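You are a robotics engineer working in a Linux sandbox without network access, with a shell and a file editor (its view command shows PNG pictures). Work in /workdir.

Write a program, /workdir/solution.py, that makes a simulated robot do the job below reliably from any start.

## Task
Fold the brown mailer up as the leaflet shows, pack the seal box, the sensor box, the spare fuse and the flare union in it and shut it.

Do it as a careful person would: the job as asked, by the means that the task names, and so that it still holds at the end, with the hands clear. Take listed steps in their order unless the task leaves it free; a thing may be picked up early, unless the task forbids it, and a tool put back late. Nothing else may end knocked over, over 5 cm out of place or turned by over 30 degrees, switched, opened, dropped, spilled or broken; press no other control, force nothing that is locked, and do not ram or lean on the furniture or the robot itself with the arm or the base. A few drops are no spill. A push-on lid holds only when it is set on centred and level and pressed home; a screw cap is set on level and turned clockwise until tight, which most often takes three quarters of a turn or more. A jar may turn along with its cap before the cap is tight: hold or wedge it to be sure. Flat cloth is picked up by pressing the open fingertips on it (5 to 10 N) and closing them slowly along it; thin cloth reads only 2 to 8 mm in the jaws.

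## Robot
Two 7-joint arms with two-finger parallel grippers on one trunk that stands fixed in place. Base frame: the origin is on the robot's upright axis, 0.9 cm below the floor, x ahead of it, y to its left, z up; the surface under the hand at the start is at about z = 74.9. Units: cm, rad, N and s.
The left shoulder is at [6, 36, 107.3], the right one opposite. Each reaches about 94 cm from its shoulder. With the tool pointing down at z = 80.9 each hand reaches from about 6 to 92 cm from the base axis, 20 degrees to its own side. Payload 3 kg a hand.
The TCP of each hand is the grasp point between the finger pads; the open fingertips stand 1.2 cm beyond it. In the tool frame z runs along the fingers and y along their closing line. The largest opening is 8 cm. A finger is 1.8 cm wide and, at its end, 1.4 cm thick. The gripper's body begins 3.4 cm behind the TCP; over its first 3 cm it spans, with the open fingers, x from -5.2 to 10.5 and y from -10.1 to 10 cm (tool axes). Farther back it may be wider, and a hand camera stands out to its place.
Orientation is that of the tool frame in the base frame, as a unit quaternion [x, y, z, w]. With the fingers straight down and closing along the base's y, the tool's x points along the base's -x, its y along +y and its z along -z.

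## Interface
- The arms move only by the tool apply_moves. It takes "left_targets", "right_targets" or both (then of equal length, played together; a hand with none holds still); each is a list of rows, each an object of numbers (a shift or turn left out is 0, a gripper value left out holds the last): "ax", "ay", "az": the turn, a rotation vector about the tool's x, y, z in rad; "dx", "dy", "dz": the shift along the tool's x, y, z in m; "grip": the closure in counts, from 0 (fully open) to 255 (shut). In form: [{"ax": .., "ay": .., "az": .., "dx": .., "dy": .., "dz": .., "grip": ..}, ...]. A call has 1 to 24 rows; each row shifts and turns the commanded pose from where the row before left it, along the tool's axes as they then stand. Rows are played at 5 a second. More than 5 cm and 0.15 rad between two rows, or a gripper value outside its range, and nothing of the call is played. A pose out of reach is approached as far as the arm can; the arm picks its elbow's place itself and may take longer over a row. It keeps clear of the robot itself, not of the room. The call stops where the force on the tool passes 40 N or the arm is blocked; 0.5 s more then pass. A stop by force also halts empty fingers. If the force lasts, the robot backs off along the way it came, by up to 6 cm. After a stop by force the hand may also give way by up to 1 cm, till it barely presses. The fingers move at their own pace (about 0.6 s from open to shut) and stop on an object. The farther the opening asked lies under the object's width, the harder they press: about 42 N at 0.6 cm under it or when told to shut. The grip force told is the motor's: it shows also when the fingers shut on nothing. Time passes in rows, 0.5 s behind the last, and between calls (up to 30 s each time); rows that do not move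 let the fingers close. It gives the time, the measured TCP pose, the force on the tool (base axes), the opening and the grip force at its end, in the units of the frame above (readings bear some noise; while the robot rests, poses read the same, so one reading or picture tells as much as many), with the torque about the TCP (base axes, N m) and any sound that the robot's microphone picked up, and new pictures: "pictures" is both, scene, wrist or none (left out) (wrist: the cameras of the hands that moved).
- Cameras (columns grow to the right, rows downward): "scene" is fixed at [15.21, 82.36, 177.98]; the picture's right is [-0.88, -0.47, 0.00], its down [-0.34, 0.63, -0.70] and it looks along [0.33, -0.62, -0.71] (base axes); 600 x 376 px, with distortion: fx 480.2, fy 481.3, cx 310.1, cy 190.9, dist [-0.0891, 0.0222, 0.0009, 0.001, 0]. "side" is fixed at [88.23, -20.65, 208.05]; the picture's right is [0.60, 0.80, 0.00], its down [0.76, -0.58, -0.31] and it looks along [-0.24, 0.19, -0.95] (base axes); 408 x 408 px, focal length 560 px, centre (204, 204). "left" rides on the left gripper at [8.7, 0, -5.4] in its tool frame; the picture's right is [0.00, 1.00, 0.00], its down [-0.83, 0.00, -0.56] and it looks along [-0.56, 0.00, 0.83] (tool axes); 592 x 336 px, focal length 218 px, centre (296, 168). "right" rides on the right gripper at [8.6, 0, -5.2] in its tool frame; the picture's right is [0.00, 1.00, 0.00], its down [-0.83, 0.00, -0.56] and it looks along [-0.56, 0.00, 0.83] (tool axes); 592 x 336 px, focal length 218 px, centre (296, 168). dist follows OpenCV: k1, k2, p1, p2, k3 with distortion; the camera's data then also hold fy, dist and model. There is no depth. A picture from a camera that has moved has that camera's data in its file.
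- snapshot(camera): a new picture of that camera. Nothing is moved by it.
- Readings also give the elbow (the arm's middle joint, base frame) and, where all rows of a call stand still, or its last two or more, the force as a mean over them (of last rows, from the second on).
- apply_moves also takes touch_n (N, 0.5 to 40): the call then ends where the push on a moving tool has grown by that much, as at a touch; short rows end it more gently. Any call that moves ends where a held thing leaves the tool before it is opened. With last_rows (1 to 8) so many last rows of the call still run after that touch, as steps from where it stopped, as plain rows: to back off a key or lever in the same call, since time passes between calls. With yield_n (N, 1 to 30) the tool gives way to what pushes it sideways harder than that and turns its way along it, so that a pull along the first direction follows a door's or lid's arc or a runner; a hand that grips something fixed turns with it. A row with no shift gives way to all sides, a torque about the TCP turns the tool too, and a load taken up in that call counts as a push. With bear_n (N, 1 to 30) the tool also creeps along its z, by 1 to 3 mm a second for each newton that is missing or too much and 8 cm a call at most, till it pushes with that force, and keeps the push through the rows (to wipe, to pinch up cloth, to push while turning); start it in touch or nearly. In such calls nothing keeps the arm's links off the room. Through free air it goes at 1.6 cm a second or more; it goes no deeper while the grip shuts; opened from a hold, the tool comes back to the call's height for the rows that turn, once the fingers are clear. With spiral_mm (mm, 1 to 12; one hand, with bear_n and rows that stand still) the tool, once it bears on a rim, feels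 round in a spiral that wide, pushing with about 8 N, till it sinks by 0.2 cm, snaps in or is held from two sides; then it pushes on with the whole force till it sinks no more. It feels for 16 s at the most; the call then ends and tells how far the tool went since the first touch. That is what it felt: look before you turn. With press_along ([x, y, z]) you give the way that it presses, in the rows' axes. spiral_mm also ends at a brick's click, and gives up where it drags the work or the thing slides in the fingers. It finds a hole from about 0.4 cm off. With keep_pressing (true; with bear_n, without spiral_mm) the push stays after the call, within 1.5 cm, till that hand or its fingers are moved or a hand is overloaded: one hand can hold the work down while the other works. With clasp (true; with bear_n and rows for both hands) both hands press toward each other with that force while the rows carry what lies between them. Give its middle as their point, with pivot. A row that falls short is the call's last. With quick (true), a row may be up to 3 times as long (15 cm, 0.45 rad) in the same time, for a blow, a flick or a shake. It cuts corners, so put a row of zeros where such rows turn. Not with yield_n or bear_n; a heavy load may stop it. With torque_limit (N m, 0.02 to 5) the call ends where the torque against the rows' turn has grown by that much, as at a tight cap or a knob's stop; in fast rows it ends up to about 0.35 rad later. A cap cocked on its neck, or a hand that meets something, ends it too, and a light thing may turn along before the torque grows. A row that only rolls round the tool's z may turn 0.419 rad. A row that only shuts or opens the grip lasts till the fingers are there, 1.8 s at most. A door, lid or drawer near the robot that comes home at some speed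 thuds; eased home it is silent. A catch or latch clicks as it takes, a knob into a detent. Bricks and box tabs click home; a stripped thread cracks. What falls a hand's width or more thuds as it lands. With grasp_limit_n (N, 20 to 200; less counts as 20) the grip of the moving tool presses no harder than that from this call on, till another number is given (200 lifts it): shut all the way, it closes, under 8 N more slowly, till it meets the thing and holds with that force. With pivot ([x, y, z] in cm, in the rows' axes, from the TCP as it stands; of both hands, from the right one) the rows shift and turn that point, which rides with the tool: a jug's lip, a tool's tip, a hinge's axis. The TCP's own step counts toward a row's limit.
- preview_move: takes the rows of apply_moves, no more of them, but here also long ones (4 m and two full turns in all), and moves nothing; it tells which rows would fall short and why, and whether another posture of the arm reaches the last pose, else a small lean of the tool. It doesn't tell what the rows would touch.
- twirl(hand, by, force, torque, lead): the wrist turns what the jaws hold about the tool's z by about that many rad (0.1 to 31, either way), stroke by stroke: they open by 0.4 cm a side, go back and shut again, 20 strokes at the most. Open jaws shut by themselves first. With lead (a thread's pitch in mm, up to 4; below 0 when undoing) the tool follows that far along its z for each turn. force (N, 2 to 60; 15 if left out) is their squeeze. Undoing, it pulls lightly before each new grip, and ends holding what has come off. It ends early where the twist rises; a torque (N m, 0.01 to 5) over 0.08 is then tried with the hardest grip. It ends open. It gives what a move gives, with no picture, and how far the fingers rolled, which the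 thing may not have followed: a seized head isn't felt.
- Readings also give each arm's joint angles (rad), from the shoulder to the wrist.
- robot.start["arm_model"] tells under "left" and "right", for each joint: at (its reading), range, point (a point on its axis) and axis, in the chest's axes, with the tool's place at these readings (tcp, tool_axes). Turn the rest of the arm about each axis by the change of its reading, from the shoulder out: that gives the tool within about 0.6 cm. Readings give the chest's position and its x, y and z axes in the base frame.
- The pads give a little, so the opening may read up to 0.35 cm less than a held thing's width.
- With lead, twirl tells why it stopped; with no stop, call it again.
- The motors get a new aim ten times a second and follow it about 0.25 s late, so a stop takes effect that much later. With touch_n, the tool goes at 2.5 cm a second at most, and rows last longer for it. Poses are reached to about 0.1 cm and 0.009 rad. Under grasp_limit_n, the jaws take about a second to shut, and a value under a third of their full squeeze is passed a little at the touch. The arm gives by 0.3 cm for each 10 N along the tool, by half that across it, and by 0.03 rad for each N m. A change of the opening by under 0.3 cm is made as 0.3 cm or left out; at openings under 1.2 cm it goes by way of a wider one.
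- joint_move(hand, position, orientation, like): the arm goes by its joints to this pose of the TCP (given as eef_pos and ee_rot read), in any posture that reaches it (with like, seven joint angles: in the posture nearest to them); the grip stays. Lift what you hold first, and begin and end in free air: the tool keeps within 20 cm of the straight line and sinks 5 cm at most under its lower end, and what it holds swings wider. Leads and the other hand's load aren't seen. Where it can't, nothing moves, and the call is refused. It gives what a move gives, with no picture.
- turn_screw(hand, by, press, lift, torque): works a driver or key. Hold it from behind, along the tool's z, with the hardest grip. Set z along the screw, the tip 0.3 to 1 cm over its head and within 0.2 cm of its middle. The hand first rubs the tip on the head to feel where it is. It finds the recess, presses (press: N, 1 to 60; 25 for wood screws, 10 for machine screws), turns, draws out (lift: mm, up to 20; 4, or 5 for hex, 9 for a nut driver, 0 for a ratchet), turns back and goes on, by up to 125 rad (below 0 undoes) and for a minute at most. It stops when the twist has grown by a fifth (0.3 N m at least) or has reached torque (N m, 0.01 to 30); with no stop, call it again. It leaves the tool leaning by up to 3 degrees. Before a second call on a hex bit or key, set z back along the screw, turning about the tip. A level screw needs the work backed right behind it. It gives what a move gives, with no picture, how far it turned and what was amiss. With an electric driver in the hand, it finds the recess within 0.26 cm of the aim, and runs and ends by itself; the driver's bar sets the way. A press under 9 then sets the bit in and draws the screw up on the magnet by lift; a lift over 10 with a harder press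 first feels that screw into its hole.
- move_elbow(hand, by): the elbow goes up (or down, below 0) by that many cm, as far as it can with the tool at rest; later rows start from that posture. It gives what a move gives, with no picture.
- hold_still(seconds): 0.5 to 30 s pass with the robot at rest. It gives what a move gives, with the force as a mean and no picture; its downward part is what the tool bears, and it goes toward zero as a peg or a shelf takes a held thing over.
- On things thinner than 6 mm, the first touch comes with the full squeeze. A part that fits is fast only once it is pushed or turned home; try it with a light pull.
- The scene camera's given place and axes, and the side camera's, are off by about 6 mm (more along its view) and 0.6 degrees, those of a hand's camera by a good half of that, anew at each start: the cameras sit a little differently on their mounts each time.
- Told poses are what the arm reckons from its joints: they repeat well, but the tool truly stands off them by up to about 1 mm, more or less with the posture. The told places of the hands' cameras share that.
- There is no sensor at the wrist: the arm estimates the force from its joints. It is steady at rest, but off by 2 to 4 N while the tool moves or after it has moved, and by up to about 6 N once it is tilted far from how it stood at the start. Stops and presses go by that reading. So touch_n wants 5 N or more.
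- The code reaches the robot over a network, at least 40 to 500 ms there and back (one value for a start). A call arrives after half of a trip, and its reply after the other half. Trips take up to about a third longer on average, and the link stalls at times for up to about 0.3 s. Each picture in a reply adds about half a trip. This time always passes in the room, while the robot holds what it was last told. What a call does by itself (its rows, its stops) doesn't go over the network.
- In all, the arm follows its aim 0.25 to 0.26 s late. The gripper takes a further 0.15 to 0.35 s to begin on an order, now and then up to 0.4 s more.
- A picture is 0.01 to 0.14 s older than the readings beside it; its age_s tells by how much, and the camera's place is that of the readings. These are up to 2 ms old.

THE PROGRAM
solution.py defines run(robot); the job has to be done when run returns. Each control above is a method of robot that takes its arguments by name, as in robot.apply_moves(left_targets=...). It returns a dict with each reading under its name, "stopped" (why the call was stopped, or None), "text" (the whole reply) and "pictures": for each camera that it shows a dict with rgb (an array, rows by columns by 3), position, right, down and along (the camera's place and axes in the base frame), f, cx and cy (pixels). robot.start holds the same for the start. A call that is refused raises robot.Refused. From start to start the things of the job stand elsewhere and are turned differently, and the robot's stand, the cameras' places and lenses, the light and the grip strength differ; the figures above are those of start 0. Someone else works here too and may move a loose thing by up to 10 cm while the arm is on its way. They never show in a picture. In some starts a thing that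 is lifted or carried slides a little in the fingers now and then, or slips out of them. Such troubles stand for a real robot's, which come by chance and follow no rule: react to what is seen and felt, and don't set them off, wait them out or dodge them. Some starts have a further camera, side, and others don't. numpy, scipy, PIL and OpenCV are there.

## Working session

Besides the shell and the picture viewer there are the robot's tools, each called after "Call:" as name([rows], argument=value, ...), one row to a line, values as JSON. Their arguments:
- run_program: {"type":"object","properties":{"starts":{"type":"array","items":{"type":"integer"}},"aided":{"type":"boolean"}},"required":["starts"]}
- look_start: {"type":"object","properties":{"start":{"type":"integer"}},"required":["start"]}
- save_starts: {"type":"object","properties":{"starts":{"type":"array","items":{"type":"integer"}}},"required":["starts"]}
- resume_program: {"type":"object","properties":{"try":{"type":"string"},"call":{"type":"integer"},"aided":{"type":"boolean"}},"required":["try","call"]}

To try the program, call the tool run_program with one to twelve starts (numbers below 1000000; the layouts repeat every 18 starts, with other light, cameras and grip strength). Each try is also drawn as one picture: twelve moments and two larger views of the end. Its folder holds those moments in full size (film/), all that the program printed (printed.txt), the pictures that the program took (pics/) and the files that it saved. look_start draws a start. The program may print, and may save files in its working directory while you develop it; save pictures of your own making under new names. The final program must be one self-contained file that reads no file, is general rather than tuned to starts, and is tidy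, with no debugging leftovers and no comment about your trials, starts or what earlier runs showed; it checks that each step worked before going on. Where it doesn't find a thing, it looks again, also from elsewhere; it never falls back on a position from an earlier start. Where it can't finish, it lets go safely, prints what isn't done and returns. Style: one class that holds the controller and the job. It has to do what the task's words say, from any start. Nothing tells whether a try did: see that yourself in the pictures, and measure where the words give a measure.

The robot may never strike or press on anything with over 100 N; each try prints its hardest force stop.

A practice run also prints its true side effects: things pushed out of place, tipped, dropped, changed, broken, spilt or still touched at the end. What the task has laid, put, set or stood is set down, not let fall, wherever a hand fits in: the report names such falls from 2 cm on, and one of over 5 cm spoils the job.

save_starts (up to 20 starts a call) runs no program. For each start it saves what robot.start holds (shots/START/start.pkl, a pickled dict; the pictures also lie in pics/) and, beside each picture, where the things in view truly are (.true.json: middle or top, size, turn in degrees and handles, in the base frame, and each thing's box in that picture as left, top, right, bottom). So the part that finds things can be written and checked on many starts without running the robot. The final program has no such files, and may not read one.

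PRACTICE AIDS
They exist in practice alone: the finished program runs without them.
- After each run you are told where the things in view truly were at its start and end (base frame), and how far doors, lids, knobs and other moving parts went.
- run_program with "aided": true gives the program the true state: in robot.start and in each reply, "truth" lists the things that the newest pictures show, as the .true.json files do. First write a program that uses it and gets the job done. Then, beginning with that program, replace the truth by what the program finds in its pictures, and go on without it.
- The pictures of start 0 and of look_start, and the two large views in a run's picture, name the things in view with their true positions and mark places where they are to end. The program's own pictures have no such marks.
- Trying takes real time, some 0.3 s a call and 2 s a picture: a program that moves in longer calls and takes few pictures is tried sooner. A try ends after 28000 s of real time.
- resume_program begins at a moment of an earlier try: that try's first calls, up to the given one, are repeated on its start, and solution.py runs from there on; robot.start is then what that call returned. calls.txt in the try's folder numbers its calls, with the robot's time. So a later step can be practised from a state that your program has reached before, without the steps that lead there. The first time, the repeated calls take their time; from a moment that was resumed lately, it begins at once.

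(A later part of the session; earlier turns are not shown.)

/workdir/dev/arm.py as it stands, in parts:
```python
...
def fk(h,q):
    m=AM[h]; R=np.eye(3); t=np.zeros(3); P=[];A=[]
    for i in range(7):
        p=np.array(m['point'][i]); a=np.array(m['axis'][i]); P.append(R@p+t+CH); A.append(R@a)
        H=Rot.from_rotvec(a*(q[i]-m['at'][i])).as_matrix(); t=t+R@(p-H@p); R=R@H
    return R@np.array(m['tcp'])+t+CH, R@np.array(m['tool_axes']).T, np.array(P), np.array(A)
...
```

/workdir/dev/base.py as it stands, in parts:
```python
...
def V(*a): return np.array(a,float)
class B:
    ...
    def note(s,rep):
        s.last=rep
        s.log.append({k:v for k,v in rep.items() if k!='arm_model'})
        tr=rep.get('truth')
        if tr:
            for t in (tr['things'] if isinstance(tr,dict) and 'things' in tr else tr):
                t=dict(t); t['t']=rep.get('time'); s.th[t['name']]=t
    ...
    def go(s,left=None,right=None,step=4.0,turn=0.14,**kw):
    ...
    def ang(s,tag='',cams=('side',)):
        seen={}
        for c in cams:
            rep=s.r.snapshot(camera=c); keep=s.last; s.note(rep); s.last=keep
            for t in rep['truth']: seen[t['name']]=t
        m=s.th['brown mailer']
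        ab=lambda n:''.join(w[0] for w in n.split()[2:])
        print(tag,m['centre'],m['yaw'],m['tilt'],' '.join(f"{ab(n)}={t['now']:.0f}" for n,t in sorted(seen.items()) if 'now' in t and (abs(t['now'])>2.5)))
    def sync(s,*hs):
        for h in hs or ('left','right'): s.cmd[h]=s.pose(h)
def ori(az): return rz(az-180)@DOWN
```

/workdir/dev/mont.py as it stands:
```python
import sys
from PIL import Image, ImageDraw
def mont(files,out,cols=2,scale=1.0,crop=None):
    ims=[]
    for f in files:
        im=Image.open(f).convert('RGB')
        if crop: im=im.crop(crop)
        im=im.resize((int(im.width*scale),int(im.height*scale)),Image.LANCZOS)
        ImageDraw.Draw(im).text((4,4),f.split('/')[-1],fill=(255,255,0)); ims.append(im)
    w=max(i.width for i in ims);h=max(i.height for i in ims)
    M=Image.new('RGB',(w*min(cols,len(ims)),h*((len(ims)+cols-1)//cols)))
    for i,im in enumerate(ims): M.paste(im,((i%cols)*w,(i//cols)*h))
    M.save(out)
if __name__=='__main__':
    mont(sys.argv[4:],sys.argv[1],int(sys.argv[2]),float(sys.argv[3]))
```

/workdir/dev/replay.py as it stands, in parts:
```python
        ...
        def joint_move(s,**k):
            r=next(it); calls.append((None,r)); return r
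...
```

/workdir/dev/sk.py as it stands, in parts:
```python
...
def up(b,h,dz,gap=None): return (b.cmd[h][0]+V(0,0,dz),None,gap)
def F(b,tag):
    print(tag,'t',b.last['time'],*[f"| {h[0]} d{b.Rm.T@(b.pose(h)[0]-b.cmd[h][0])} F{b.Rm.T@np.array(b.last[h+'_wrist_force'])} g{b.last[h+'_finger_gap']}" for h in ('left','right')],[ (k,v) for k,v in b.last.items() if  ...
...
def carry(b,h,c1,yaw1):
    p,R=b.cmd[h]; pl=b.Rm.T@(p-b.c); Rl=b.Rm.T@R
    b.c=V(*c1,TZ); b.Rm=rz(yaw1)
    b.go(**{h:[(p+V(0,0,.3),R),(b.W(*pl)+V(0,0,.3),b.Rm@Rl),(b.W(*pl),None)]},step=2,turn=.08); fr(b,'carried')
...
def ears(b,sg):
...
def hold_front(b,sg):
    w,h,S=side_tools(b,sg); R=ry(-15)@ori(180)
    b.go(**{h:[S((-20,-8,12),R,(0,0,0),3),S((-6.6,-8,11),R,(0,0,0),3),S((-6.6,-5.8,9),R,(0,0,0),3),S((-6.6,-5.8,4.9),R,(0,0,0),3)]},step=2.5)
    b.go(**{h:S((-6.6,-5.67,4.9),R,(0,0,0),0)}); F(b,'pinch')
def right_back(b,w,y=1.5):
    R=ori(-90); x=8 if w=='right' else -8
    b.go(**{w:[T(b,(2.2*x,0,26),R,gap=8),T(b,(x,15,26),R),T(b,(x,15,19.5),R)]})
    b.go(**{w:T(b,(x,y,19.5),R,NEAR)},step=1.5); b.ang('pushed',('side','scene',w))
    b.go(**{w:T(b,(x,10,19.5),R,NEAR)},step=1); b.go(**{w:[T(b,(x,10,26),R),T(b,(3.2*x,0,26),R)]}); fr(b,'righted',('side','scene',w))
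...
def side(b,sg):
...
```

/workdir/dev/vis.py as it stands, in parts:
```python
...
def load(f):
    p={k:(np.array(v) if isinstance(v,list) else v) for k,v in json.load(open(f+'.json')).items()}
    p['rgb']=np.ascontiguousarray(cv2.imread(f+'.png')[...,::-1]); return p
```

View /workdir/start0/pics/000_scene.png

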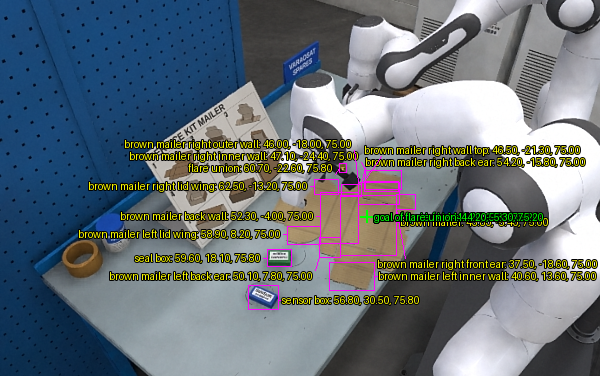

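View /workdir/runs/023_start3/film.png

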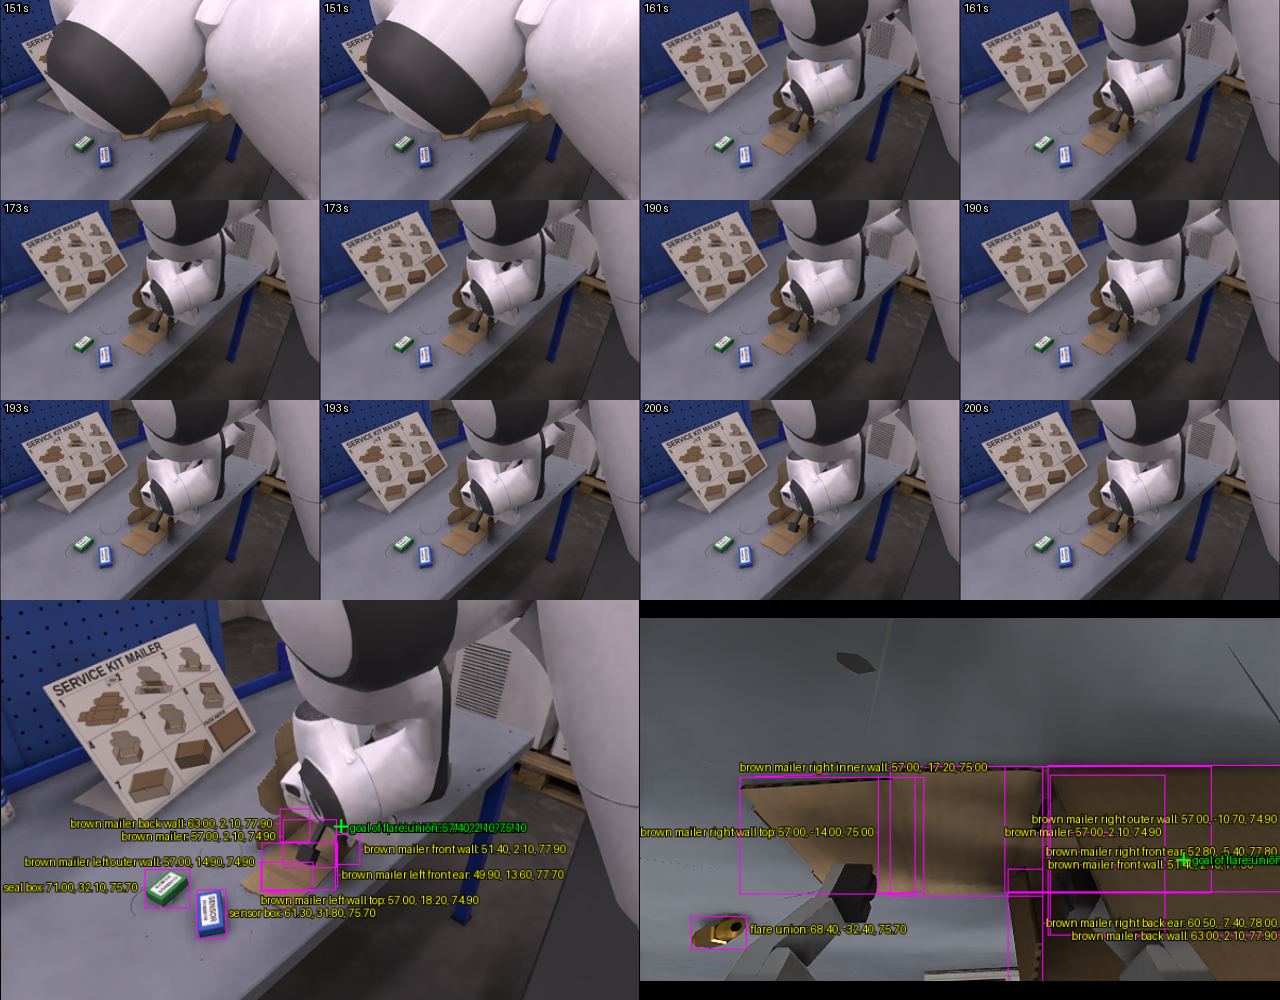

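```bash
cd /workdir && ls v | head -80; cat runs/021_start3/calls.txt | cut -c1-150 | tail -30; cat shots/3/pics/000_side.true.json | head -80
```

```text
a.png
all_scene0.png
all_scene1.png
all_side0.png
all_side1.png
b.png
c.png
m.png
s0_left.png
s0_right.png
s0_scene.png
s0_side.png
51 101.1 s apply_moves
52 101.3 s snapshot
53 101.7 s snapshot
54 104.7 s apply_moves
55 106.2 s apply_moves
56 110.0 s apply_moves
57 110.3 s snapshot
58 113.5 s apply_moves
59 113.7 s snapshot
60 114.1 s snapshot
61 118.3 s apply_moves
62 118.5 s snapshot
63 118.9 s snapshot
64 120.7 s apply_moves
65 120.9 s snapshot
66 121.3 s snapshot
67 122.9 s apply_moves
68 123.1 s snapshot
69 123.5 s snapshot
70 125.1 s apply_moves
71 125.3 s snapshot
72 125.7 s snapshot
73 138.5 s hold_still
74 141.8 s apply_moves
75 146.4 s apply_moves
76 146.6 s snapshot
77 146.9 s snapshot
78 151.3 s apply_moves
79 153.3 s joint_move
80 155.7 s apply_moves
{"time_s": 0.0, "things": [{"name": "brown mailer", "centre": [54.8, 4.7, 74.9], "size": [19.6, 11.3, 0.3], "yaw": -79.0, "tilt": 0, "foot_top_z": [74.8, 75.1], "box": [154, 208, 223, 252]}, {"name": "seal box", "centre": [71.0, 32.1, 75.7], "size": [5.8, 3.9, 1.8], "yaw": 94.0, "tilt": 0, "foot_top_z": [74.8, 76.6], "box": [93, 156, 115, 171]}, {"name": "brown mailer inside", "top": [55.2, 4.8, 75.1], "size": [15.2, 8.6], "yaw": -79.0}, {"name": "sensor box", "centre": [61.3, 31.8, 75.7], "size": [7.5, 3.9, 1.8], "yaw": 139.0, "tilt": 0, "foot_top_z": [74.8, 76.5], "box": [85, 183, 114, 209]}, {"name": "spare fuse", "centre": [48.9, -26.6, 76.0], "size": [6.2, 2.4, 2.4], "yaw": 58.0, "tilt": 0, "foot_top_z": [74.8, 77.2], "box": [282, 254, 306, 274]}, {"name": "flare union", "centre": [68.4, -32.4, 75.7], "size": [5.7, 2.2, 1.9], "yaw": 119.0, "tilt": 0, "foot_top_z":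 [74.8, 76.7], "box": [310, 194, 330, 205]}, {"name": "brown mailer left wall top", "centre": [51.8, 20.5, 74.9], "moves": "turns", "axis": [0.98, 0.18, 0.0], "pivot": [51.9, 20.2, 74.9], "now": 0.0, "shut_open": [90.0, 0.0], "box": [132, 215, 135, 236]}, {"name": "brown mailer right inner wall", "centre": [58.3, -14.2, 74.9], "handles": [[58.7, -16.3, 74.9]], "moves": "turns", "axis": [-0.98, -0.18, 0.0], "pivot": [57.8, -11.4, 74.9], "now": 0.0, "shut_open": [90.0, 0.0], "box": [243, 208, 264, 245]}, {"name": "brown mailer left inner wall", "centre": [51.2, 23.7, 74.9], "handles": [[50.8, 25.8, 74.9]], "moves": "turns", "axis": [0.98, 0.18, 0.0], "pivot": [51.7, 20.9, 74.9], "now": 0.0, "shut_open": [90.0, 0.0], "box": [111, 215, 132, 236]}, {"name": "brown mailer left outer wall", "centre": [52.4, 17.3, 74.9], "moves": "turns", "axis": [0.98, 0.18, 0.0], "pivot": [53.0, 14.4, 74.9], "now": -0.0, "shut_open": [90.0, 0.0], "box": [133, 212, 156, 252]}, {"name": "brown mailer right wall top", "centre": [57.7, -11.1, 74.9], "moves": "turns", "axis": [-0.98, -0.18, 0.0], "pivot": [57.7, -10.7, 74.9], "now": 0.0, "shut_open": [90.0, 0.0], "box": [241, 208, 246, 245]}, {"name": "brown mailer left front ear", "centre": [44.2, 15.0, 74.9], "handles": [[44.3, 16.9, 74.9]], "moves": "turns", "axis": [0.98, 0.18, 0.0], "pivot": [44.5, 12.5, 74.9], "now": -0.0, "shut_open": [90.0, 0.0], "box": [139, 252, 158, 271]}, {"name": "brown mailer right outer wall", "centre": [57.1, -7.8, 74.9], "moves": "turns", "axis": [-0.98, -0.18, 0.0], "pivot": [56.6, -4.9, 74.9], "now": -0.0, "shut_open": [90.0, 0.0], "box": [221, 207, 244, 248]}, {"name": "brown mailer right front ear", "centre": [48.7, -8.6, 74.9], "handles": [[49.4, -10.5, 74.9]], "moves": "turns", "axis": [-0.98, -0.18, 0.0], "pivot":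 [48.0, -6.2, 74.9], "now": -0.0, "shut_open": [90.0, 0.0], "box": [222, 247, 241, 267]}, {"name": "brown mailer left back ear", "centre": [60.9, 18.1, 74.9], "handles": [[60.1, 19.9, 74.9]], "moves": "turns", "axis": [0.98, 0.18, 0.0], "pivot": [61.5, 15.7, 74.9], "now": 0.0, "shut_open": [90.0, 0.0], "box": [137, 193, 155, 212]}, {"name": "brown mailer right back ear", "centre": [65.3, -5.5, 74.9], "handles": [[65.3, -7.5, 74.9]], "moves": "turns", "axis": [-0.98, -0.18, 0.0], "pivot": [65.1, -3.0, 74.9], "now": 0.0, "shut_open": [90.0, 0.0], "box": [218, 189, 237, 207]}]}
```

```bash
cd /workdir && cat >> dev/sk.py <<'EOF'
def park(b,h,q=(-1.19,0.71,1.46,2.14,-0.82,1.08,0.70),p=(60,28,97),az=180):
    sg=1 if h=='left' else -1
    rep=b.r.joint_move(hand=h,position=[p[0],p[1]*sg,p[2]],orientation=Rot.from_matrix(ori(az)).as_quat().tolist(),like=list(q)); b.note(rep); b.sync(h)
    print('park',h,np.array(rep[h+'_joint angles']))
EOF
cat > dev/e9.py <<'EOF'
def job(b):
    hold_front(b,1); carry(b,'left',(57,2),-90)
    b.go(left=up(b,'left',-.3))
    park(b,'right')
    ears(b,1); right_back(b,'right',3); side(b,1)
EOF
cat dev/base.py dev/sk.py dev/e9.py > solution.py; cd dev; python -c "
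from arm import *
for h in ('left','right'):
    print(fk(h,V(-1.19,0.71,1.46,2.14,-0.82,1.08,0.70))[:2], fk(h,V(-1.19,0.71,1.46,2.14,-0.82,1.08,0.70))[2][3])
    for k in ('at','range','point','axis'): print(k,np.array(AM[h][k]))
"
```

```text
(array([59.99, 27.91, 96.92]), array([[-1.,  0., -0.],
       [ 0.,  1., -0.],
       [ 0., -0., -1.]])) [ 21.52  52.72 130.67]
at [ 0.22 -0.22  0.11  2.39  0.03  0.97  0.31]
range [[-2.86  2.86]
 [-1.73  1.73]
 [-2.86  2.86]
 [ 0.1   3.04]
 [-2.86  2.86]
 [-0.58  3.12]
 [-3.65  2.08]]
point [[ 6.   36.    0.  ]
 [ 6.   36.    0.  ]
 [-0.77 37.53 30.83]
 [ 6.83 34.89 32.63]
 [41.32 23.53 17.65]
 [41.32 23.53 17.65]
 [49.69 20.83  6.95]]
axis [[ 0.    0.   -1.  ]
 [ 0.22  0.98  0.  ]
 [ 0.21 -0.05 -0.98]
 [ 0.32  0.95  0.02]
 [-0.78  0.25  0.57]
 [ 0.31  0.95  0.  ]
 [ 0.   -0.    1.  ]]
(array([ 59.99, -27.9 ,  96.92]), array([[-1., -0., -0.],
       [-0.,  1.,  0.],
       [ 0.,  0., -1.]])) [ 21.52 -52.71 130.67]
at [ 0.23 -0.08  0.09  2.27  0.01  0.96  0.31]
range [[-2.86  2.86]
 [-1.73  1.73]
 [-2.86  2.86]
 [ 0.1   3.04]
 [-2.86  2.86]
 [-0.58  3.12]
 [-3.65  2.08]]
point [[  6.   -36.     0.  ]
 [  6.   -36.     0.  ]
 [  3.5  -36.58  31.5 ]
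 [ 11.32 -34.02  32.16]
 [ 45.71 -22.93  16.79]
 [ 45.71 -22.93  16.79]
 [ 54.1  -20.24   6.1 ]]
axis [[ 0.    0.    1.  ]
 [-0.22  0.97  0.  ]
 [-0.08 -0.02  1.  ]
 [-0.31  0.95 -0.01]
 [ 0.78  0.25 -0.58]
 [-0.3   0.95  0.  ]
 [ 0.    0.   -1.  ]]
```

Call:
resume_program(try="021_start3", call=79, aided=true)

```text
start 3: the program ran to its end; ended at 268 s after 72 calls; force stops 0; side effects: kit mailer front is still touched; kit mailer right inner is still touched; picture: runs/024_start3/film.png
truly, at the start (base frame, cm): brown mailer middle [54.8, 4.7, 74.9], turned -79.0 degrees; seal box middle [71.0, 32.1, 75.7], turned 94.0 degrees; brown mailer inside top [55.2, 4.8, 75.1], turned -79.0 degrees; sensor box middle [61.3, 31.8, 75.7], turned 139.0 degrees; spare fuse middle [48.9, -26.6, 76.0], turned 58.0 degrees; flare union middle [68.4, -32.4, 75.7], turned 119.0 degrees; brown mailer left wall top middle [51.8, 20.5, 74.9], turned to 0.0 degrees (shut 90.0, open 0.0); brown mailer right inner wall middle [58.3, -14.2, 74.9], turned to 0.0 degrees (shut 90.0, open 0.0); brown mailer left inner wall middle [51.2, 23.7, 74.9], turned to 0.0 degrees (shut 90.0, open 0.0); brown mailer left outer wall middle [52.4, 17.3, 74.9], turned to -0.0 degrees (shut 90.0, open 0.0); brown mailer right wall top middle [57.7, -11.1, 74.9], turned to 0.0 degrees (shut 90.0, open 0.0); brown mailer left front ear middle [44.2, 15.0, 74.9], turned to -0.0 degrees (shut 90.0, open 0.0); brown mailer right outer wall middle [57.1, -7.8, 74.9], turned to -0.0 degrees (shut 90.0, open 0.0); brown mailer right front ear middle [48.7, -8.6, 74.9], turned to -0.0 degrees (shut 90.0, open 0.0); brown mailer left back ear middle [60.9, 18.1, 74.9], turned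 to 0.0 degrees (shut 90.0, open 0.0); brown mailer right back ear middle [65.3, -5.5, 74.9], turned to 0.0 degrees (shut 90.0, open 0.0)
truly, at the end (base frame, cm): brown mailer middle [57.0, 2.0, 74.9], turned -90.0 degrees; seal box middle [71.0, 32.1, 75.7], turned 94.0 degrees; brown mailer inside top [57.4, 2.0, 75.1], turned -90.0 degrees; sensor box middle [61.3, 31.8, 75.7], turned 139.0 degrees; spare fuse middle [48.8, -26.9, 76.0], turned 59.0 degrees; flare union middle [68.4, -32.4, 75.7], turned 119.0 degrees; brown mailer right outer wall middle [57.0, -7.9, 77.9], turned to 88.5 degrees (shut 90.0, open 0.0); brown mailer right inner wall middle [57.0, -6.2, 78.2], turned to 75.0 degrees (shut 90.0, open 0.0); brown mailer right front ear middle [53.8, -7.5, 77.8], turned to 89.4 degrees (shut 90.0, open 0.0); brown mailer right wall top middle [57.0, -7.7, 80.9], turned to 83.7 degrees (shut 90.0, open 0.0); brown mailer left front ear middle [49.9, 13.5, 77.7], turned to -35.0 degrees (shut 90.0, open 0.0); brown mailer front wall middle [51.3, 2.0, 77.9], turned to 89.7 degrees (shut 90.0, open 0.0); brown mailer left outer wall middle [57.0, 14.8, 75.0], turned to 0.8 degrees (shut 90.0, open 0.0); brown mailer right lid wing middle [62.5, -8.9, 86.4], turned to 0.0 degrees (shut 90.0, open 0.0); brown mailer back wall middle [62.6, 2.0, 77.9], turned to 90.2 degrees (shut 90.0, open 0.0); brown mailer left wall top middle [57.0, 18.1, 75.0], turned to 1.3 degrees (shut 90.0, open 0.0)
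truly, parts that move: brown mailer left wall top turns from 90 (shut) to 0 (open) degrees: 0 at the start, -0.2 to 1.3 on the way, 1.3 at the end; brown mailer right inner wall turns from 90 (shut) to 0 (open) degrees: 0 at the start, 0 to 79.2 on the way, 75 at the end; brown mailer left inner wall turns from 90 (shut) to 0 (open) degrees: 0 at the start, 0 to 0.2 on the way, 0.2 at the end; brown mailer left outer wall turns from 90 (shut) to 0 (open) degrees: -0 at the start, -0 to 3.1 on the way, 0.8 at the end; brown mailer right wall top turns from 90 (shut) to 0 (open) degrees: 0 at the start, 0 to 99.4 on the way, 83.7 at the end; brown mailer left front ear turns from 90 (shut) to 0 (open) degrees: -0 at the start, -35 to -0 on the way, -35 at the end; brown mailer right outer wall turns from 90 (shut) to 0 (open) degrees: -0 at the start, -0 to 90.4 on the way, 88.5 at the end; brown mailer right front ear turns from 90 (shut) to 0 (open) degrees: -0 at the start, -34.8 to 152.4 on the way, 89.4 at the end
begin [52.9, 2.2, 74.9] -125.0 0 bw=93 fw=88 lbe=-26 lfe=-35
pinch t 158.6 | l d[-0.03  0.03  0.02] F[-0.23 -2.11  2.7 ] g0.29 | r d[ 0.   -0.02  0.01] F[-0.02 -0.5  -1.2 ] g8.0 []
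carried [57.0, 2.0, 74.9] -90.0 0 bw=91 fw=90 lbe=-26 lfe=-35 rfe=-35
park right [-1.19  0.66  1.44  2.14 -0.77  1.05  0.67]
be155 t 180.1 | l d[-0.02  0.08  0.3 ] F[-2.7 -3.1  8.2] g0.29 | r d[-0.01 -0.04  0.  ] F[-1.  -1.8 -0.1] g8.0 []
be155 [57.1, 2.1, 74.9] -90.0 0 bw=88 fw=90 lfe=-35 rbe=152 rfe=-35
rel [57.0, 2.1, 74.9] -90.0 0 bw=86 fw=90 lfe=-35 rbe=90 rfe=-35
fe t 204.2 | l d[-0.03  0.1   0.28] F[-2.2 -2.   7.3] g0.29 | r d[-0.04 -0.06  0.04] F[-0.2  0.6 -0.2] g8.0 []
fe [57.1, 2.1, 74.9] -90.0 0 bw=86 fw=90 lfe=-35 rbe=90 rfe=152
rel [57.1, 2.1, 74.9] -90.0 0 fw=90 lfe=-35 rbe=90 rfe=91
pushed [57.0, 2.0, 75.2] -90.0 3 bw=92 fw=92 lbe=-26 lfe=-35 l=5 tf=3
righted [57.0, 2.0, 74.9] -90.0 0 bw=92 fw=90 lbe=-26 lfe=-35 rfe=91
up [57.1, 2.2, 74.9] -90.0 0 fw=90 lfe=-35 rbe=90 rfe=91 riw=5 row=90 rwt=6
45 [57.1, 2.2, 74.9] -90.0 0 fw=90 lfe=-35 rbe=90 rfe=91 riw=12 row=90 rwt=53
90 t 250.1 | l d[-0.07  0.04  0.26] F[-2.4 -1.1  4.5] g0.29 | r d[-0.05 -0.1   0.07] F[-0.6 -0.2  1.2] g4.59 []
90 [57.1, 2.2, 74.9] -90.0 0 fw=90 lfe=-35 rbe=90 rfe=91 riw=10 row=90 rwt=81
120 [57.1, 2.2, 74.9] -90.0 0 bw=90 fw=90 lfe=-35 rbe=90 rfe=90 riw=18 row=90 rwt=99
135 [57.1, 2.2, 74.9] -90.0 0 bw=90 fw=90 lfe=-35 rbe=90 rfe=90 riw=37 row=90 rwt=99
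3.5 t 256.8 | l d[-0.01  0.03  0.24] F[-1.6 -0.3  5.5] g0.29 | r d[-0.05 -0.11  0.11] F[-2.2 -0.4 -0.1] g3.34 []
3.5 [57.0, 2.1, 74.9] -90.0 0 bw=90 fw=90 lfe=-35 rfe=90 riw=47 row=90 rwt=99
2.5 t 259.0 | l d[-0.04  0.04  0.24] F[-2.3 -0.7  6.1] g0.29 | r d[-0.11 -0.08  0.09] F[-2.  -0.9 -1.4] g2.42 []
2.5 [57.0, 2.1, 74.9] -90.0 0 bw=90 fw=90 lfe=-35 rfe=90 riw=59 row=90 rwt=99
1.6 t 261.7 | l d[0.09 0.02 0.25] F[-0.1 -1.7  5.3] g0.29 | r d[-0.19 -0.16  0.13] F[-4.  -0.5  1.2] g2.08 []
1.6 [57.0, 2.0, 74.9] -90.0 0 bw=90 fw=90 lfe=-35 rfe=90 riw=68 row=89 rwt=94
0 t 263.9 | l d[0.13 0.01 0.24] F[ 1.7 -1.1  5.2] g0.29 | r d[-0.29 -0.18  0.18] F[-5.2 -0.9  2. ] g1.88 []
0 [57.0, 1.9, 74.9] -90.0 0 bw=90 fw=90 lfe=-35 rfe=89 riw=79 row=89 rwt=86
open t 266.7 | l d[ 0.08 -0.01  0.25] F[-0.3 -1.3  6.1] g0.29 | r d[-0.3  -0.2   0.15] F[-2.  -0.7 -0.8] g3.06 []
open [57.0, 2.0, 74.9] -90.0 0 bw=90 fw=90 lfe=-35 rfe=89 riw=75 row=88 rwt=84
```

```bash
cd /workdir && ls runs/024_start3/pics | grep png | tail -14 | tr '\n' ' '; cd runs/024_start3/pics; f=$(ls *right.png | tail -4); g=$(ls *left.png | tail -2); python /workdir/dev/mont.py /workdir/v/a.png 2 1.3 $f $g
```

```text
160_left.png 162_right.png 163_left.png 165_right.png 166_left.png 169_right.png 170_left.png 172_right.png 173_left.png 175_right.png 176_left.png 178_right.png 179_left.png 180_side.png 
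```

View /workdir/v/a.png

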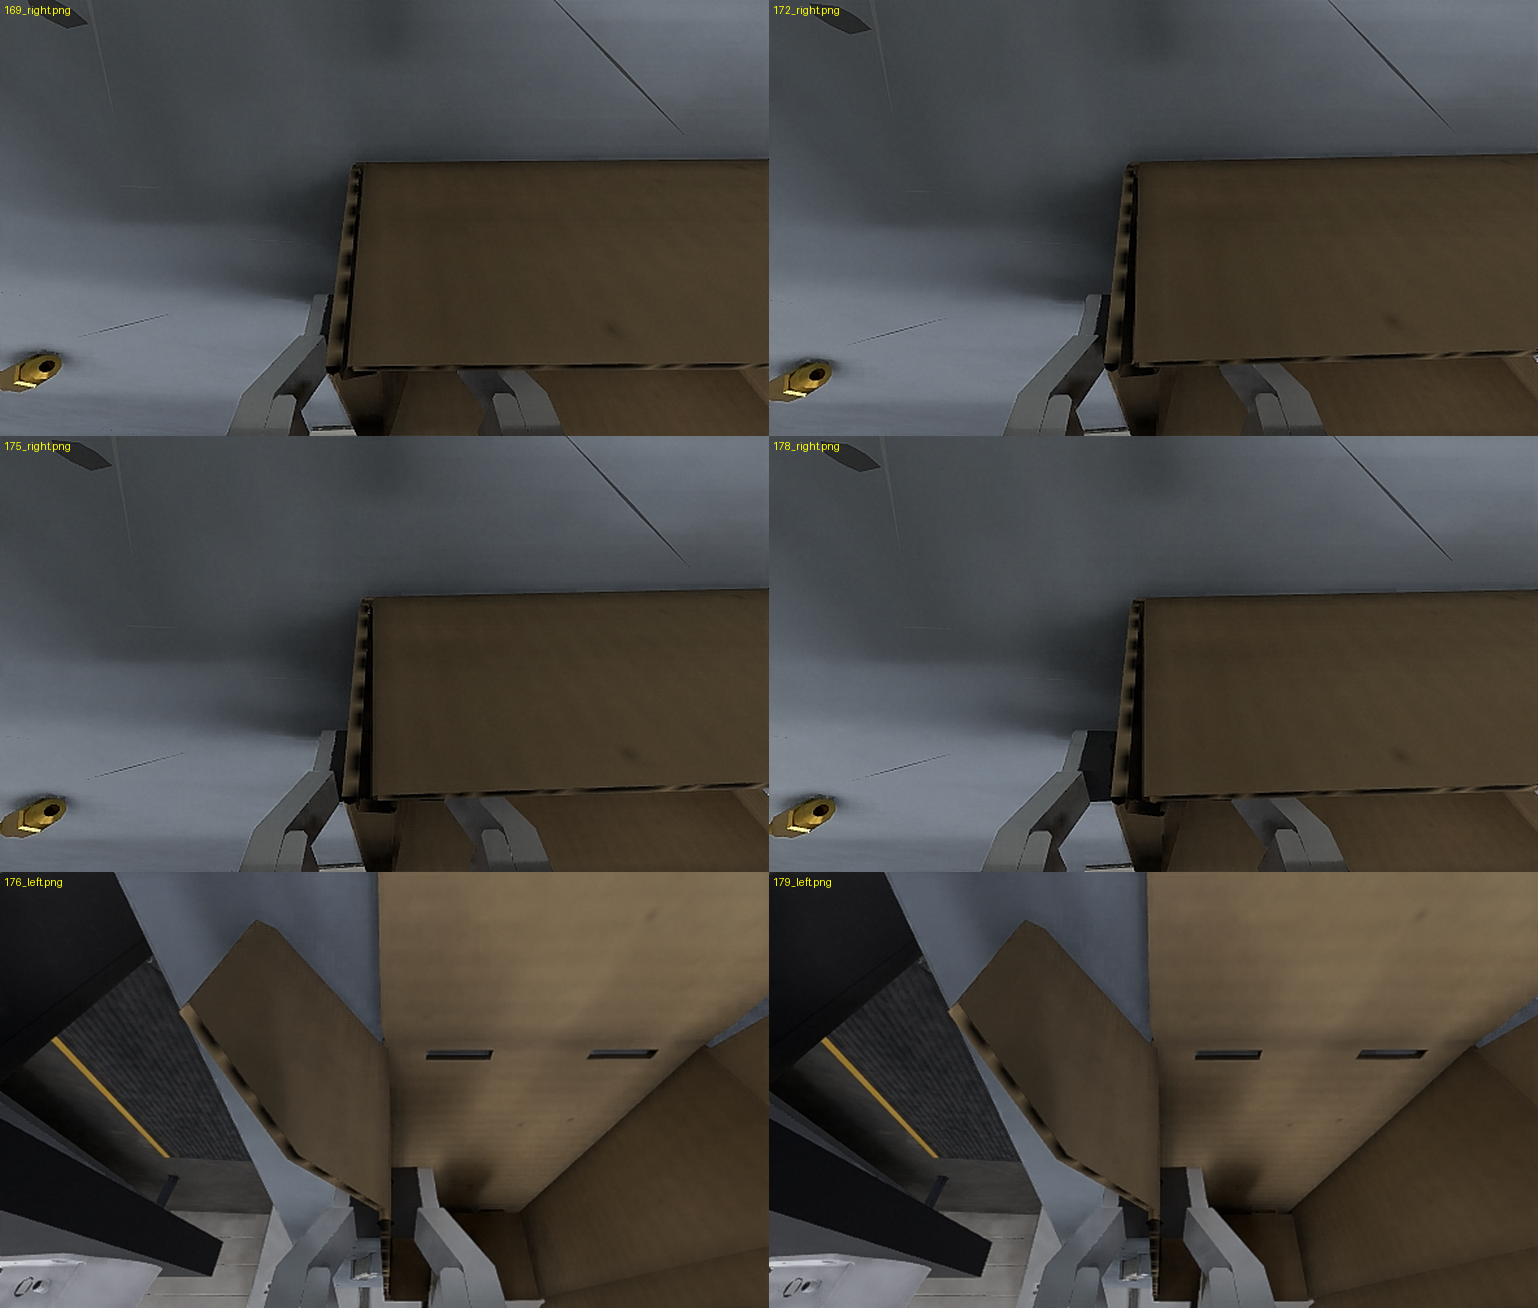

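```bash
cd /workdir && python - <<'EOF'
import pickle
L=pickle.load(open('runs/024_start3/log.pkl','rb'))
for r in L[-22:]:
    if 'right_finger_gap' in r: print(r['time'],r['right_eef_pos'],r['right_finger_gap'],r['right_grip_force'],r['right_ft_torque'],r['left_grip_force'])
for t in L[-6]['truth']+L[-1]['truth']:
    if 'right' in t['name']: print(t)
EOF
cd runs/002_start0/pics; python /workdir/dev/mont.py /workdir/v/a.png 2 1.3 004_right.png 006_right.png 007_right.png 008_right.png
```

```text
252.4 [55.72, -5.77, 80.32] 4.6 0.0 [0.08, -0.14, -0.01] 25.6
254.7 [55.68, -5.72, 78.45] 4.6 0.5 [0.15, -0.1, 0.06] 25.8
256.8 [55.68, -6.25, 78.46] 3.34 1.4 [-0.07, -0.07, 0.03] 26.1
259.0 [55.71, -6.69, 78.44] 2.42 1.4 [-0.04, -0.12, 0.0] 26.4
261.7 [55.63, -7.06, 78.48] 2.08 14.7 [0.41, -0.16, -0.16] 26.2
263.9 [55.61, -7.26, 78.53] 1.88 20.8 [0.6, -0.07, -0.15] 25.7
266.7 [55.59, -7.25, 78.5] 3.06 0.5 [0.02, -0.16, -0.04] 26.2
{'name': 'brown mailer right inner wall', 'centre': [57.0, -6.6, 78.1], 'handles': [[57.0, -6.0, 76.1]], 'moves': 'turns', 'axis': [-1.0, 0.0, 0.0], 'pivot': [57.0, -7.4, 80.9], 'now': 78.4, 'shut_open': [90.0, 0.0]}
{'name': 'brown mailer right outer wall', 'centre': [57.0, -8.0, 77.9], 'moves': 'turns', 'axis': [-1.0, 0.0, 0.0], 'pivot': [57.0, -7.9, 75.0], 'now': 88.9, 'shut_open': [90.0, 0.0]}
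{'name': 'brown mailer right front ear', 'centre': [53.8, -7.6, 77.8], 'handles': [[55.8, -7.6, 77.4]], 'moves': 'turns', 'axis': [-0.01, 0.0, 1.0], 'pivot': [51.3, -7.6, 78.0], 'now': 89.4, 'shut_open': [90.0, 0.0]}
{'name': 'brown mailer right wall top', 'centre': [57.0, -7.7, 80.9], 'moves': 'turns', 'axis': [-1.0, 0.0, 0.0], 'pivot': [57.0, -8.0, 80.8], 'now': 86.7, 'shut_open': [90.0, 0.0]}
{'name': 'brown mailer right lid wing', 'centre': [62.4, -9.0, 86.4], 'handles': [[62.4, -11.0, 87.6]], 'moves': 'turns', 'axis': [0.03, 0.0, -1.0], 'pivot': [62.5, -6.8, 86.2], 'now': 0.0, 'shut_open': [90.0, 0.0]}
{'name': 'brown mailer right outer wall', 'centre': [57.0, -7.9, 77.9], 'moves': 'turns', 'axis': [-1.0, 0.0, 0.0], 'pivot': [57.0, -7.9, 74.9], 'now': 88.5, 'shut_open': [90.0, 0.0]}
{'name': 'brown mailer right inner wall', 'centre': [57.0, -6.2, 78.2], 'handles': [[57.0, -5.4, 76.3]], 'moves': 'turns', 'axis': [-1.0, 0.0, 0.0], 'pivot': [57.0, -7.3, 80.9], 'now': 75.0, 'shut_open': [90.0, 0.0]}
{'name': 'brown mailer right front ear', 'centre': [53.8, -7.5, 77.8], 'handles': [[55.8, -7.6, 77.4]], 'moves': 'turns', 'axis': [-0.01, 0.0, 1.0], 'pivot': [51.3, -7.5, 78.0], 'now': 89.4, 'shut_open': [90.0, 0.0]}
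{'name': 'brown mailer right wall top', 'centre': [57.0, -7.7, 80.9], 'moves': 'turns', 'axis': [-1.0, 0.0, 0.0], 'pivot': [57.0, -8.0, 80.8], 'now': 83.7, 'shut_open': [90.0, 0.0]}
{'name': 'brown mailer right lid wing', 'centre': [62.5, -8.9, 86.4], 'handles': [[62.4, -10.9, 87.6]], 'moves': 'turns', 'axis': [0.03, 0.0, -1.0], 'pivot': [62.5, -6.7, 86.2], 'now': 0.0, 'shut_open': [90.0, 0.0]}
```

View /workdir/v/a.png

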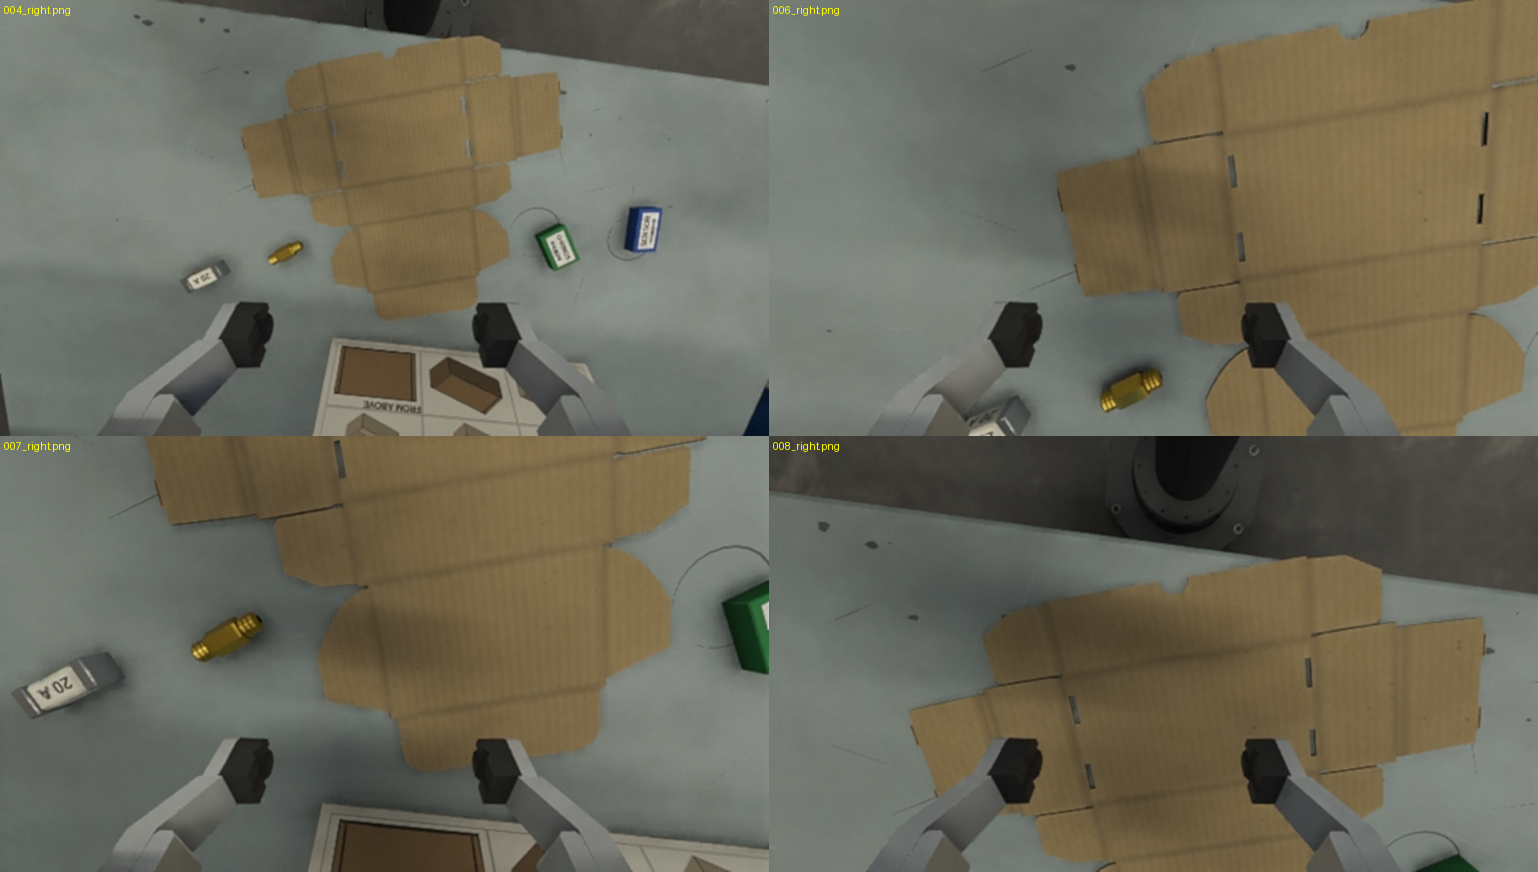

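```bash
cd /workdir && tail -22 runs/024_start3/calls.txt; cat > dev/e10.py <<'EOF'
def job(b):
    for i in range(4):
        b.go(right=[(None,None,0)]*(1 if i==0 else 8)); F(b,'sq'); print(b.last['right_grip_force']); b.ang('sq',('right','left'))
    b.go(right=[(None,None,3.5)]); F(b,'open'); b.ang('open',('right','left'))
EOF
cat dev/base.py dev/sk.py dev/e10.py > solution.py
```

```text
130 252.4 s apply_moves
131 252.7 s snapshot
132 253.0 s snapshot
133 254.7 s apply_moves
134 254.9 s snapshot
135 255.2 s snapshot
136 256.8 s apply_moves
137 257.1 s snapshot
138 257.4 s snapshot
139 259.0 s apply_moves
140 259.2 s snapshot
141 259.6 s snapshot
142 261.7 s apply_moves
143 261.9 s snapshot
144 262.3 s snapshot
145 263.9 s apply_moves
146 264.1 s snapshot
147 264.5 s snapshot
148 266.7 s apply_moves
149 266.9 s snapshot
150 267.3 s snapshot
151 267.6 s snapshot
```

Call:
resume_program(try="024_start3", call=174, aided=true)

```text
refused: call: 1 to 151 in that try
```

Call:
resume_program(try="024_start3", call=141, aided=true)

```text
start 3: the program ran to its end; ended at 274 s after 16 calls; force stops 0; side effects: kit mailer front is still touched; kit mailer right inner is still touched; picture: runs/025_start3/film.png
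truly, at the start (base frame, cm): brown mailer middle [54.8, 4.7, 74.9], turned -79.0 degrees; seal box middle [71.0, 32.1, 75.7], turned 94.0 degrees; brown mailer inside top [55.2, 4.8, 75.1], turned -79.0 degrees; sensor box middle [61.3, 31.8, 75.7], turned 139.0 degrees; spare fuse middle [48.9, -26.6, 76.0], turned 58.0 degrees; flare union middle [68.4, -32.4, 75.7], turned 119.0 degrees; brown mailer left wall top middle [51.8, 20.5, 74.9], turned to 0.0 degrees (shut 90.0, open 0.0); brown mailer right inner wall middle [58.3, -14.2, 74.9], turned to 0.0 degrees (shut 90.0, open 0.0); brown mailer left inner wall middle [51.2, 23.7, 74.9], turned to 0.0 degrees (shut 90.0, open 0.0); brown mailer left outer wall middle [52.4, 17.3, 74.9], turned to -0.0 degrees (shut 90.0, open 0.0); brown mailer right wall top middle [57.7, -11.1, 74.9], turned to 0.0 degrees (shut 90.0, open 0.0); brown mailer left front ear middle [44.2, 15.0, 74.9], turned to -0.0 degrees (shut 90.0, open 0.0); brown mailer right outer wall middle [57.1, -7.8, 74.9], turned to -0.0 degrees (shut 90.0, open 0.0); brown mailer right front ear middle [48.7, -8.6, 74.9], turned to -0.0 degrees (shut 90.0, open 0.0); brown mailer left back ear middle [60.9, 18.1, 74.9], turned to 0.0 degrees (shut 90.0, open 0.0); brown mailer right back ear middle [65.3, -5.5, 74.9], turned to 0.0 degrees (shut 90.0, open 0.0)
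truly, at the end (base frame, cm): brown mailer middle [57.0, 2.1, 74.9], turned -90.0 degrees; seal box middle [71.0, 32.1, 75.7], turned 94.0 degrees; brown mailer inside top [57.4, 2.1, 75.1], turned -90.0 degrees; sensor box middle [61.3, 31.8, 75.7], turned 139.0 degrees; spare fuse middle [48.8, -26.9, 76.0], turned 59.0 degrees; flare union middle [68.4, -32.4, 75.7], turned 119.0 degrees; brown mailer right inner wall middle [57.1, -5.9, 78.5], turned to 76.3 degrees (shut 90.0, open 0.0); brown mailer right outer wall middle [57.1, -7.8, 77.9], turned to 87.9 degrees (shut 90.0, open 0.0); brown mailer right front ear middle [53.9, -7.4, 77.8], turned to 89.4 degrees (shut 90.0, open 0.0); brown mailer right wall top middle [57.1, -7.6, 80.9], turned to 77.2 degrees (shut 90.0, open 0.0); brown mailer left front ear middle [49.9, 13.6, 77.7], turned to -35.0 degrees (shut 90.0, open 0.0); brown mailer front wall middle [51.4, 2.1, 77.9], turned to 89.7 degrees (shut 90.0, open 0.0); brown mailer left outer wall middle [57.0, 14.9, 75.0], turned to 0.8 degrees (shut 90.0, open 0.0); brown mailer right lid wing middle [62.6, -8.7, 86.4], turned to 0.0 degrees (shut 90.0, open 0.0); brown mailer back wall middle [62.7, 2.2, 77.9], turned to 90.3 degrees (shut 90.0, open 0.0); brown mailer left wall top middle [57.0, 18.2, 75.0], turned to 1.3 degrees (shut 90.0, open 0.0)
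truly, parts that move: brown mailer left wall top turns from 90 (shut) to 0 (open) degrees: 0 at the start, -0.2 to 1.3 on the way, 1.3 at the end; brown mailer right inner wall turns from 90 (shut) to 0 (open) degrees: 0 at the start, 0 to 86.8 on the way, 76.3 at the end; brown mailer left inner wall turns from 90 (shut) to 0 (open) degrees: 0 at the start, 0 to 0.2 on the way, 0.2 at the end; brown mailer left outer wall turns from 90 (shut) to 0 (open) degrees: -0 at the start, -0 to 3.1 on the way, 0.8 at the end; brown mailer right wall top turns from 90 (shut) to 0 (open) degrees: 0 at the start, 0 to 99.4 on the way, 77.2 at the end; brown mailer left front ear turns from 90 (shut) to 0 (open) degrees: -0 at the start, -35 to -0 on the way, -35 at the end; brown mailer right outer wall turns from 90 (shut) to 0 (open) degrees: -0 at the start, -0 to 90.4 on the way, 87.9 at the end; brown mailer right front ear turns from 90 (shut) to 0 (open) degrees: -0 at the start, -34.8 to 152.4 on the way, 89.4 at the end
begin [57.0, 2.1, 74.9] -90.0 0 bw=90 fw=90 lfe=-35 rbe=90 rfe=90 riw=59 row=90 rwt=99
sq t 261.2 | l d[-0.01  0.    0.  ] F[-2.7 -0.2  4.5] g0.29 | r d[0.12 0.04 0.04] F[0.6 0.3 1.1] g2.08 []
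24.7
sq [57.1, 2.1, 74.9] -90.0 0 bw=90 fw=90 lfe=-35 rbe=90 rfe=90 riw=71 row=90 rwt=90
sq t 264.2 | l d[-0.02 -0.01  0.  ] F[-2.5 -1.   5.1] g0.29 | r d[0.12 0.02 0.05] F[2.  0.1 2.1] g2.06 []
23.6
sq [57.1, 2.2, 74.9] -90.0 0 bw=90 fw=90 lfe=-35 rbe=90 rfe=90 riw=74 row=90 rwt=88
sq t 267.2 | l d[-0.03 -0.01  0.  ] F[-3.3 -1.4  5.7] g0.29 | r d[0.14 0.02 0.05] F[1.7 0.7 0.8] g1.99 []
22.1
sq [57.1, 2.2, 74.9] -90.0 0 bw=90 fw=90 lfe=-35 rbe=90 rfe=90 riw=77 row=90 rwt=86
sq t 270.4 | l d[-0.05 -0.01  0.  ] F[-3.9 -2.1  7.2] g0.29 | r d[0.17 0.05 0.05] F[2.3 0.9 2. ] g1.88 []
19.3
sq [57.1, 2.2, 74.9] -90.0 0 bw=90 fw=90 lfe=-35 rbe=90 rfe=90 riw=87 row=90 rwt=80
open t 272.8 | l d[-0.01 -0.01 -0.01] F[-2.3 -1.   5.3] g0.29 | r d[ 0.17 -0.    0.07] F[-1.3  0.1 -1.7] g3.52 []
open [57.0, 2.1, 74.9] -90.0 0 bw=90 fw=90 lfe=-35 rbe=89 rfe=89 riw=76 row=88 rwt=77
```

```bash
cd /workdir && python - <<'EOF'
import pickle,glob
for f in sorted(glob.glob('runs/*/log.pkl')):
    L=pickle.load(open(f,'rb'))
    for h in ('left','right'):
        s=sorted({(r[h+'_finger_gap'],round(r[h+'_grip_force'])) for r in L if h+'_grip_force' in r and r[h+'_grip_force']>8})
        if s: print(f,h,s[:6],s[-6:])
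EOF
cat > dev/e10.py <<'EOF'
def job(b):
    for i in range(6):
        b.go(right=[(None,None,0)]*6); print(b.last['right_finger_gap'],b.last['right_grip_force']); b.ang('sq',('right',))
        b.go(right=[(None,None,b.last['right_finger_gap']+.7)]); print(b.last['right_finger_gap']); b.ang('op',('right',))
    b.go(right=[(None,None,4)]); F(b,'open'); b.ang('open',('right','left'))
EOF
cat dev/base.py dev/sk.py dev/e10.py > solution.py
```

```text
runs/003_start0/log.pkl right [(0.0, 29)] [(0.0, 29)]
runs/008_start3/log.pkl right [(0.0, 20), (0.0, 21)] [(0.0, 20), (0.0, 21)]
runs/017_start3/log.pkl left [(0.29, 26)] [(0.29, 26)]
runs/018_start3/log.pkl left [(0.29, 26), (0.29, 27)] [(0.29, 26), (0.29, 27)]
runs/019_start3/log.pkl left [(0.29, 25), (0.29, 26), (0.29, 27)] [(0.29, 25), (0.29, 26), (0.29, 27)]
runs/020_start3/log.pkl left [(0.29, 26)] [(0.29, 26)]
runs/020_start3/log.pkl right [(0.92, 26)] [(0.92, 26)]
runs/021_start3/log.pkl left [(0.29, 26)] [(0.29, 26)]
runs/023_start3/log.pkl left [(0.29, 26)] [(0.29, 26)]
runs/024_start3/log.pkl left [(0.29, 26), (0.29, 27)] [(0.29, 26), (0.29, 27)]
runs/024_start3/log.pkl right [(1.88, 21), (2.08, 15)] [(1.88, 21), (2.08, 15)]
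runs/025_start3/log.pkl left [(0.29, 26)] [(0.29, 26)]
runs/025_start3/log.pkl right [(1.88, 19), (1.99, 22), (2.06, 24), (2.08, 25)] [(1.88, 19), (1.99, 22), (2.06, 24), (2.08, 25)]
```

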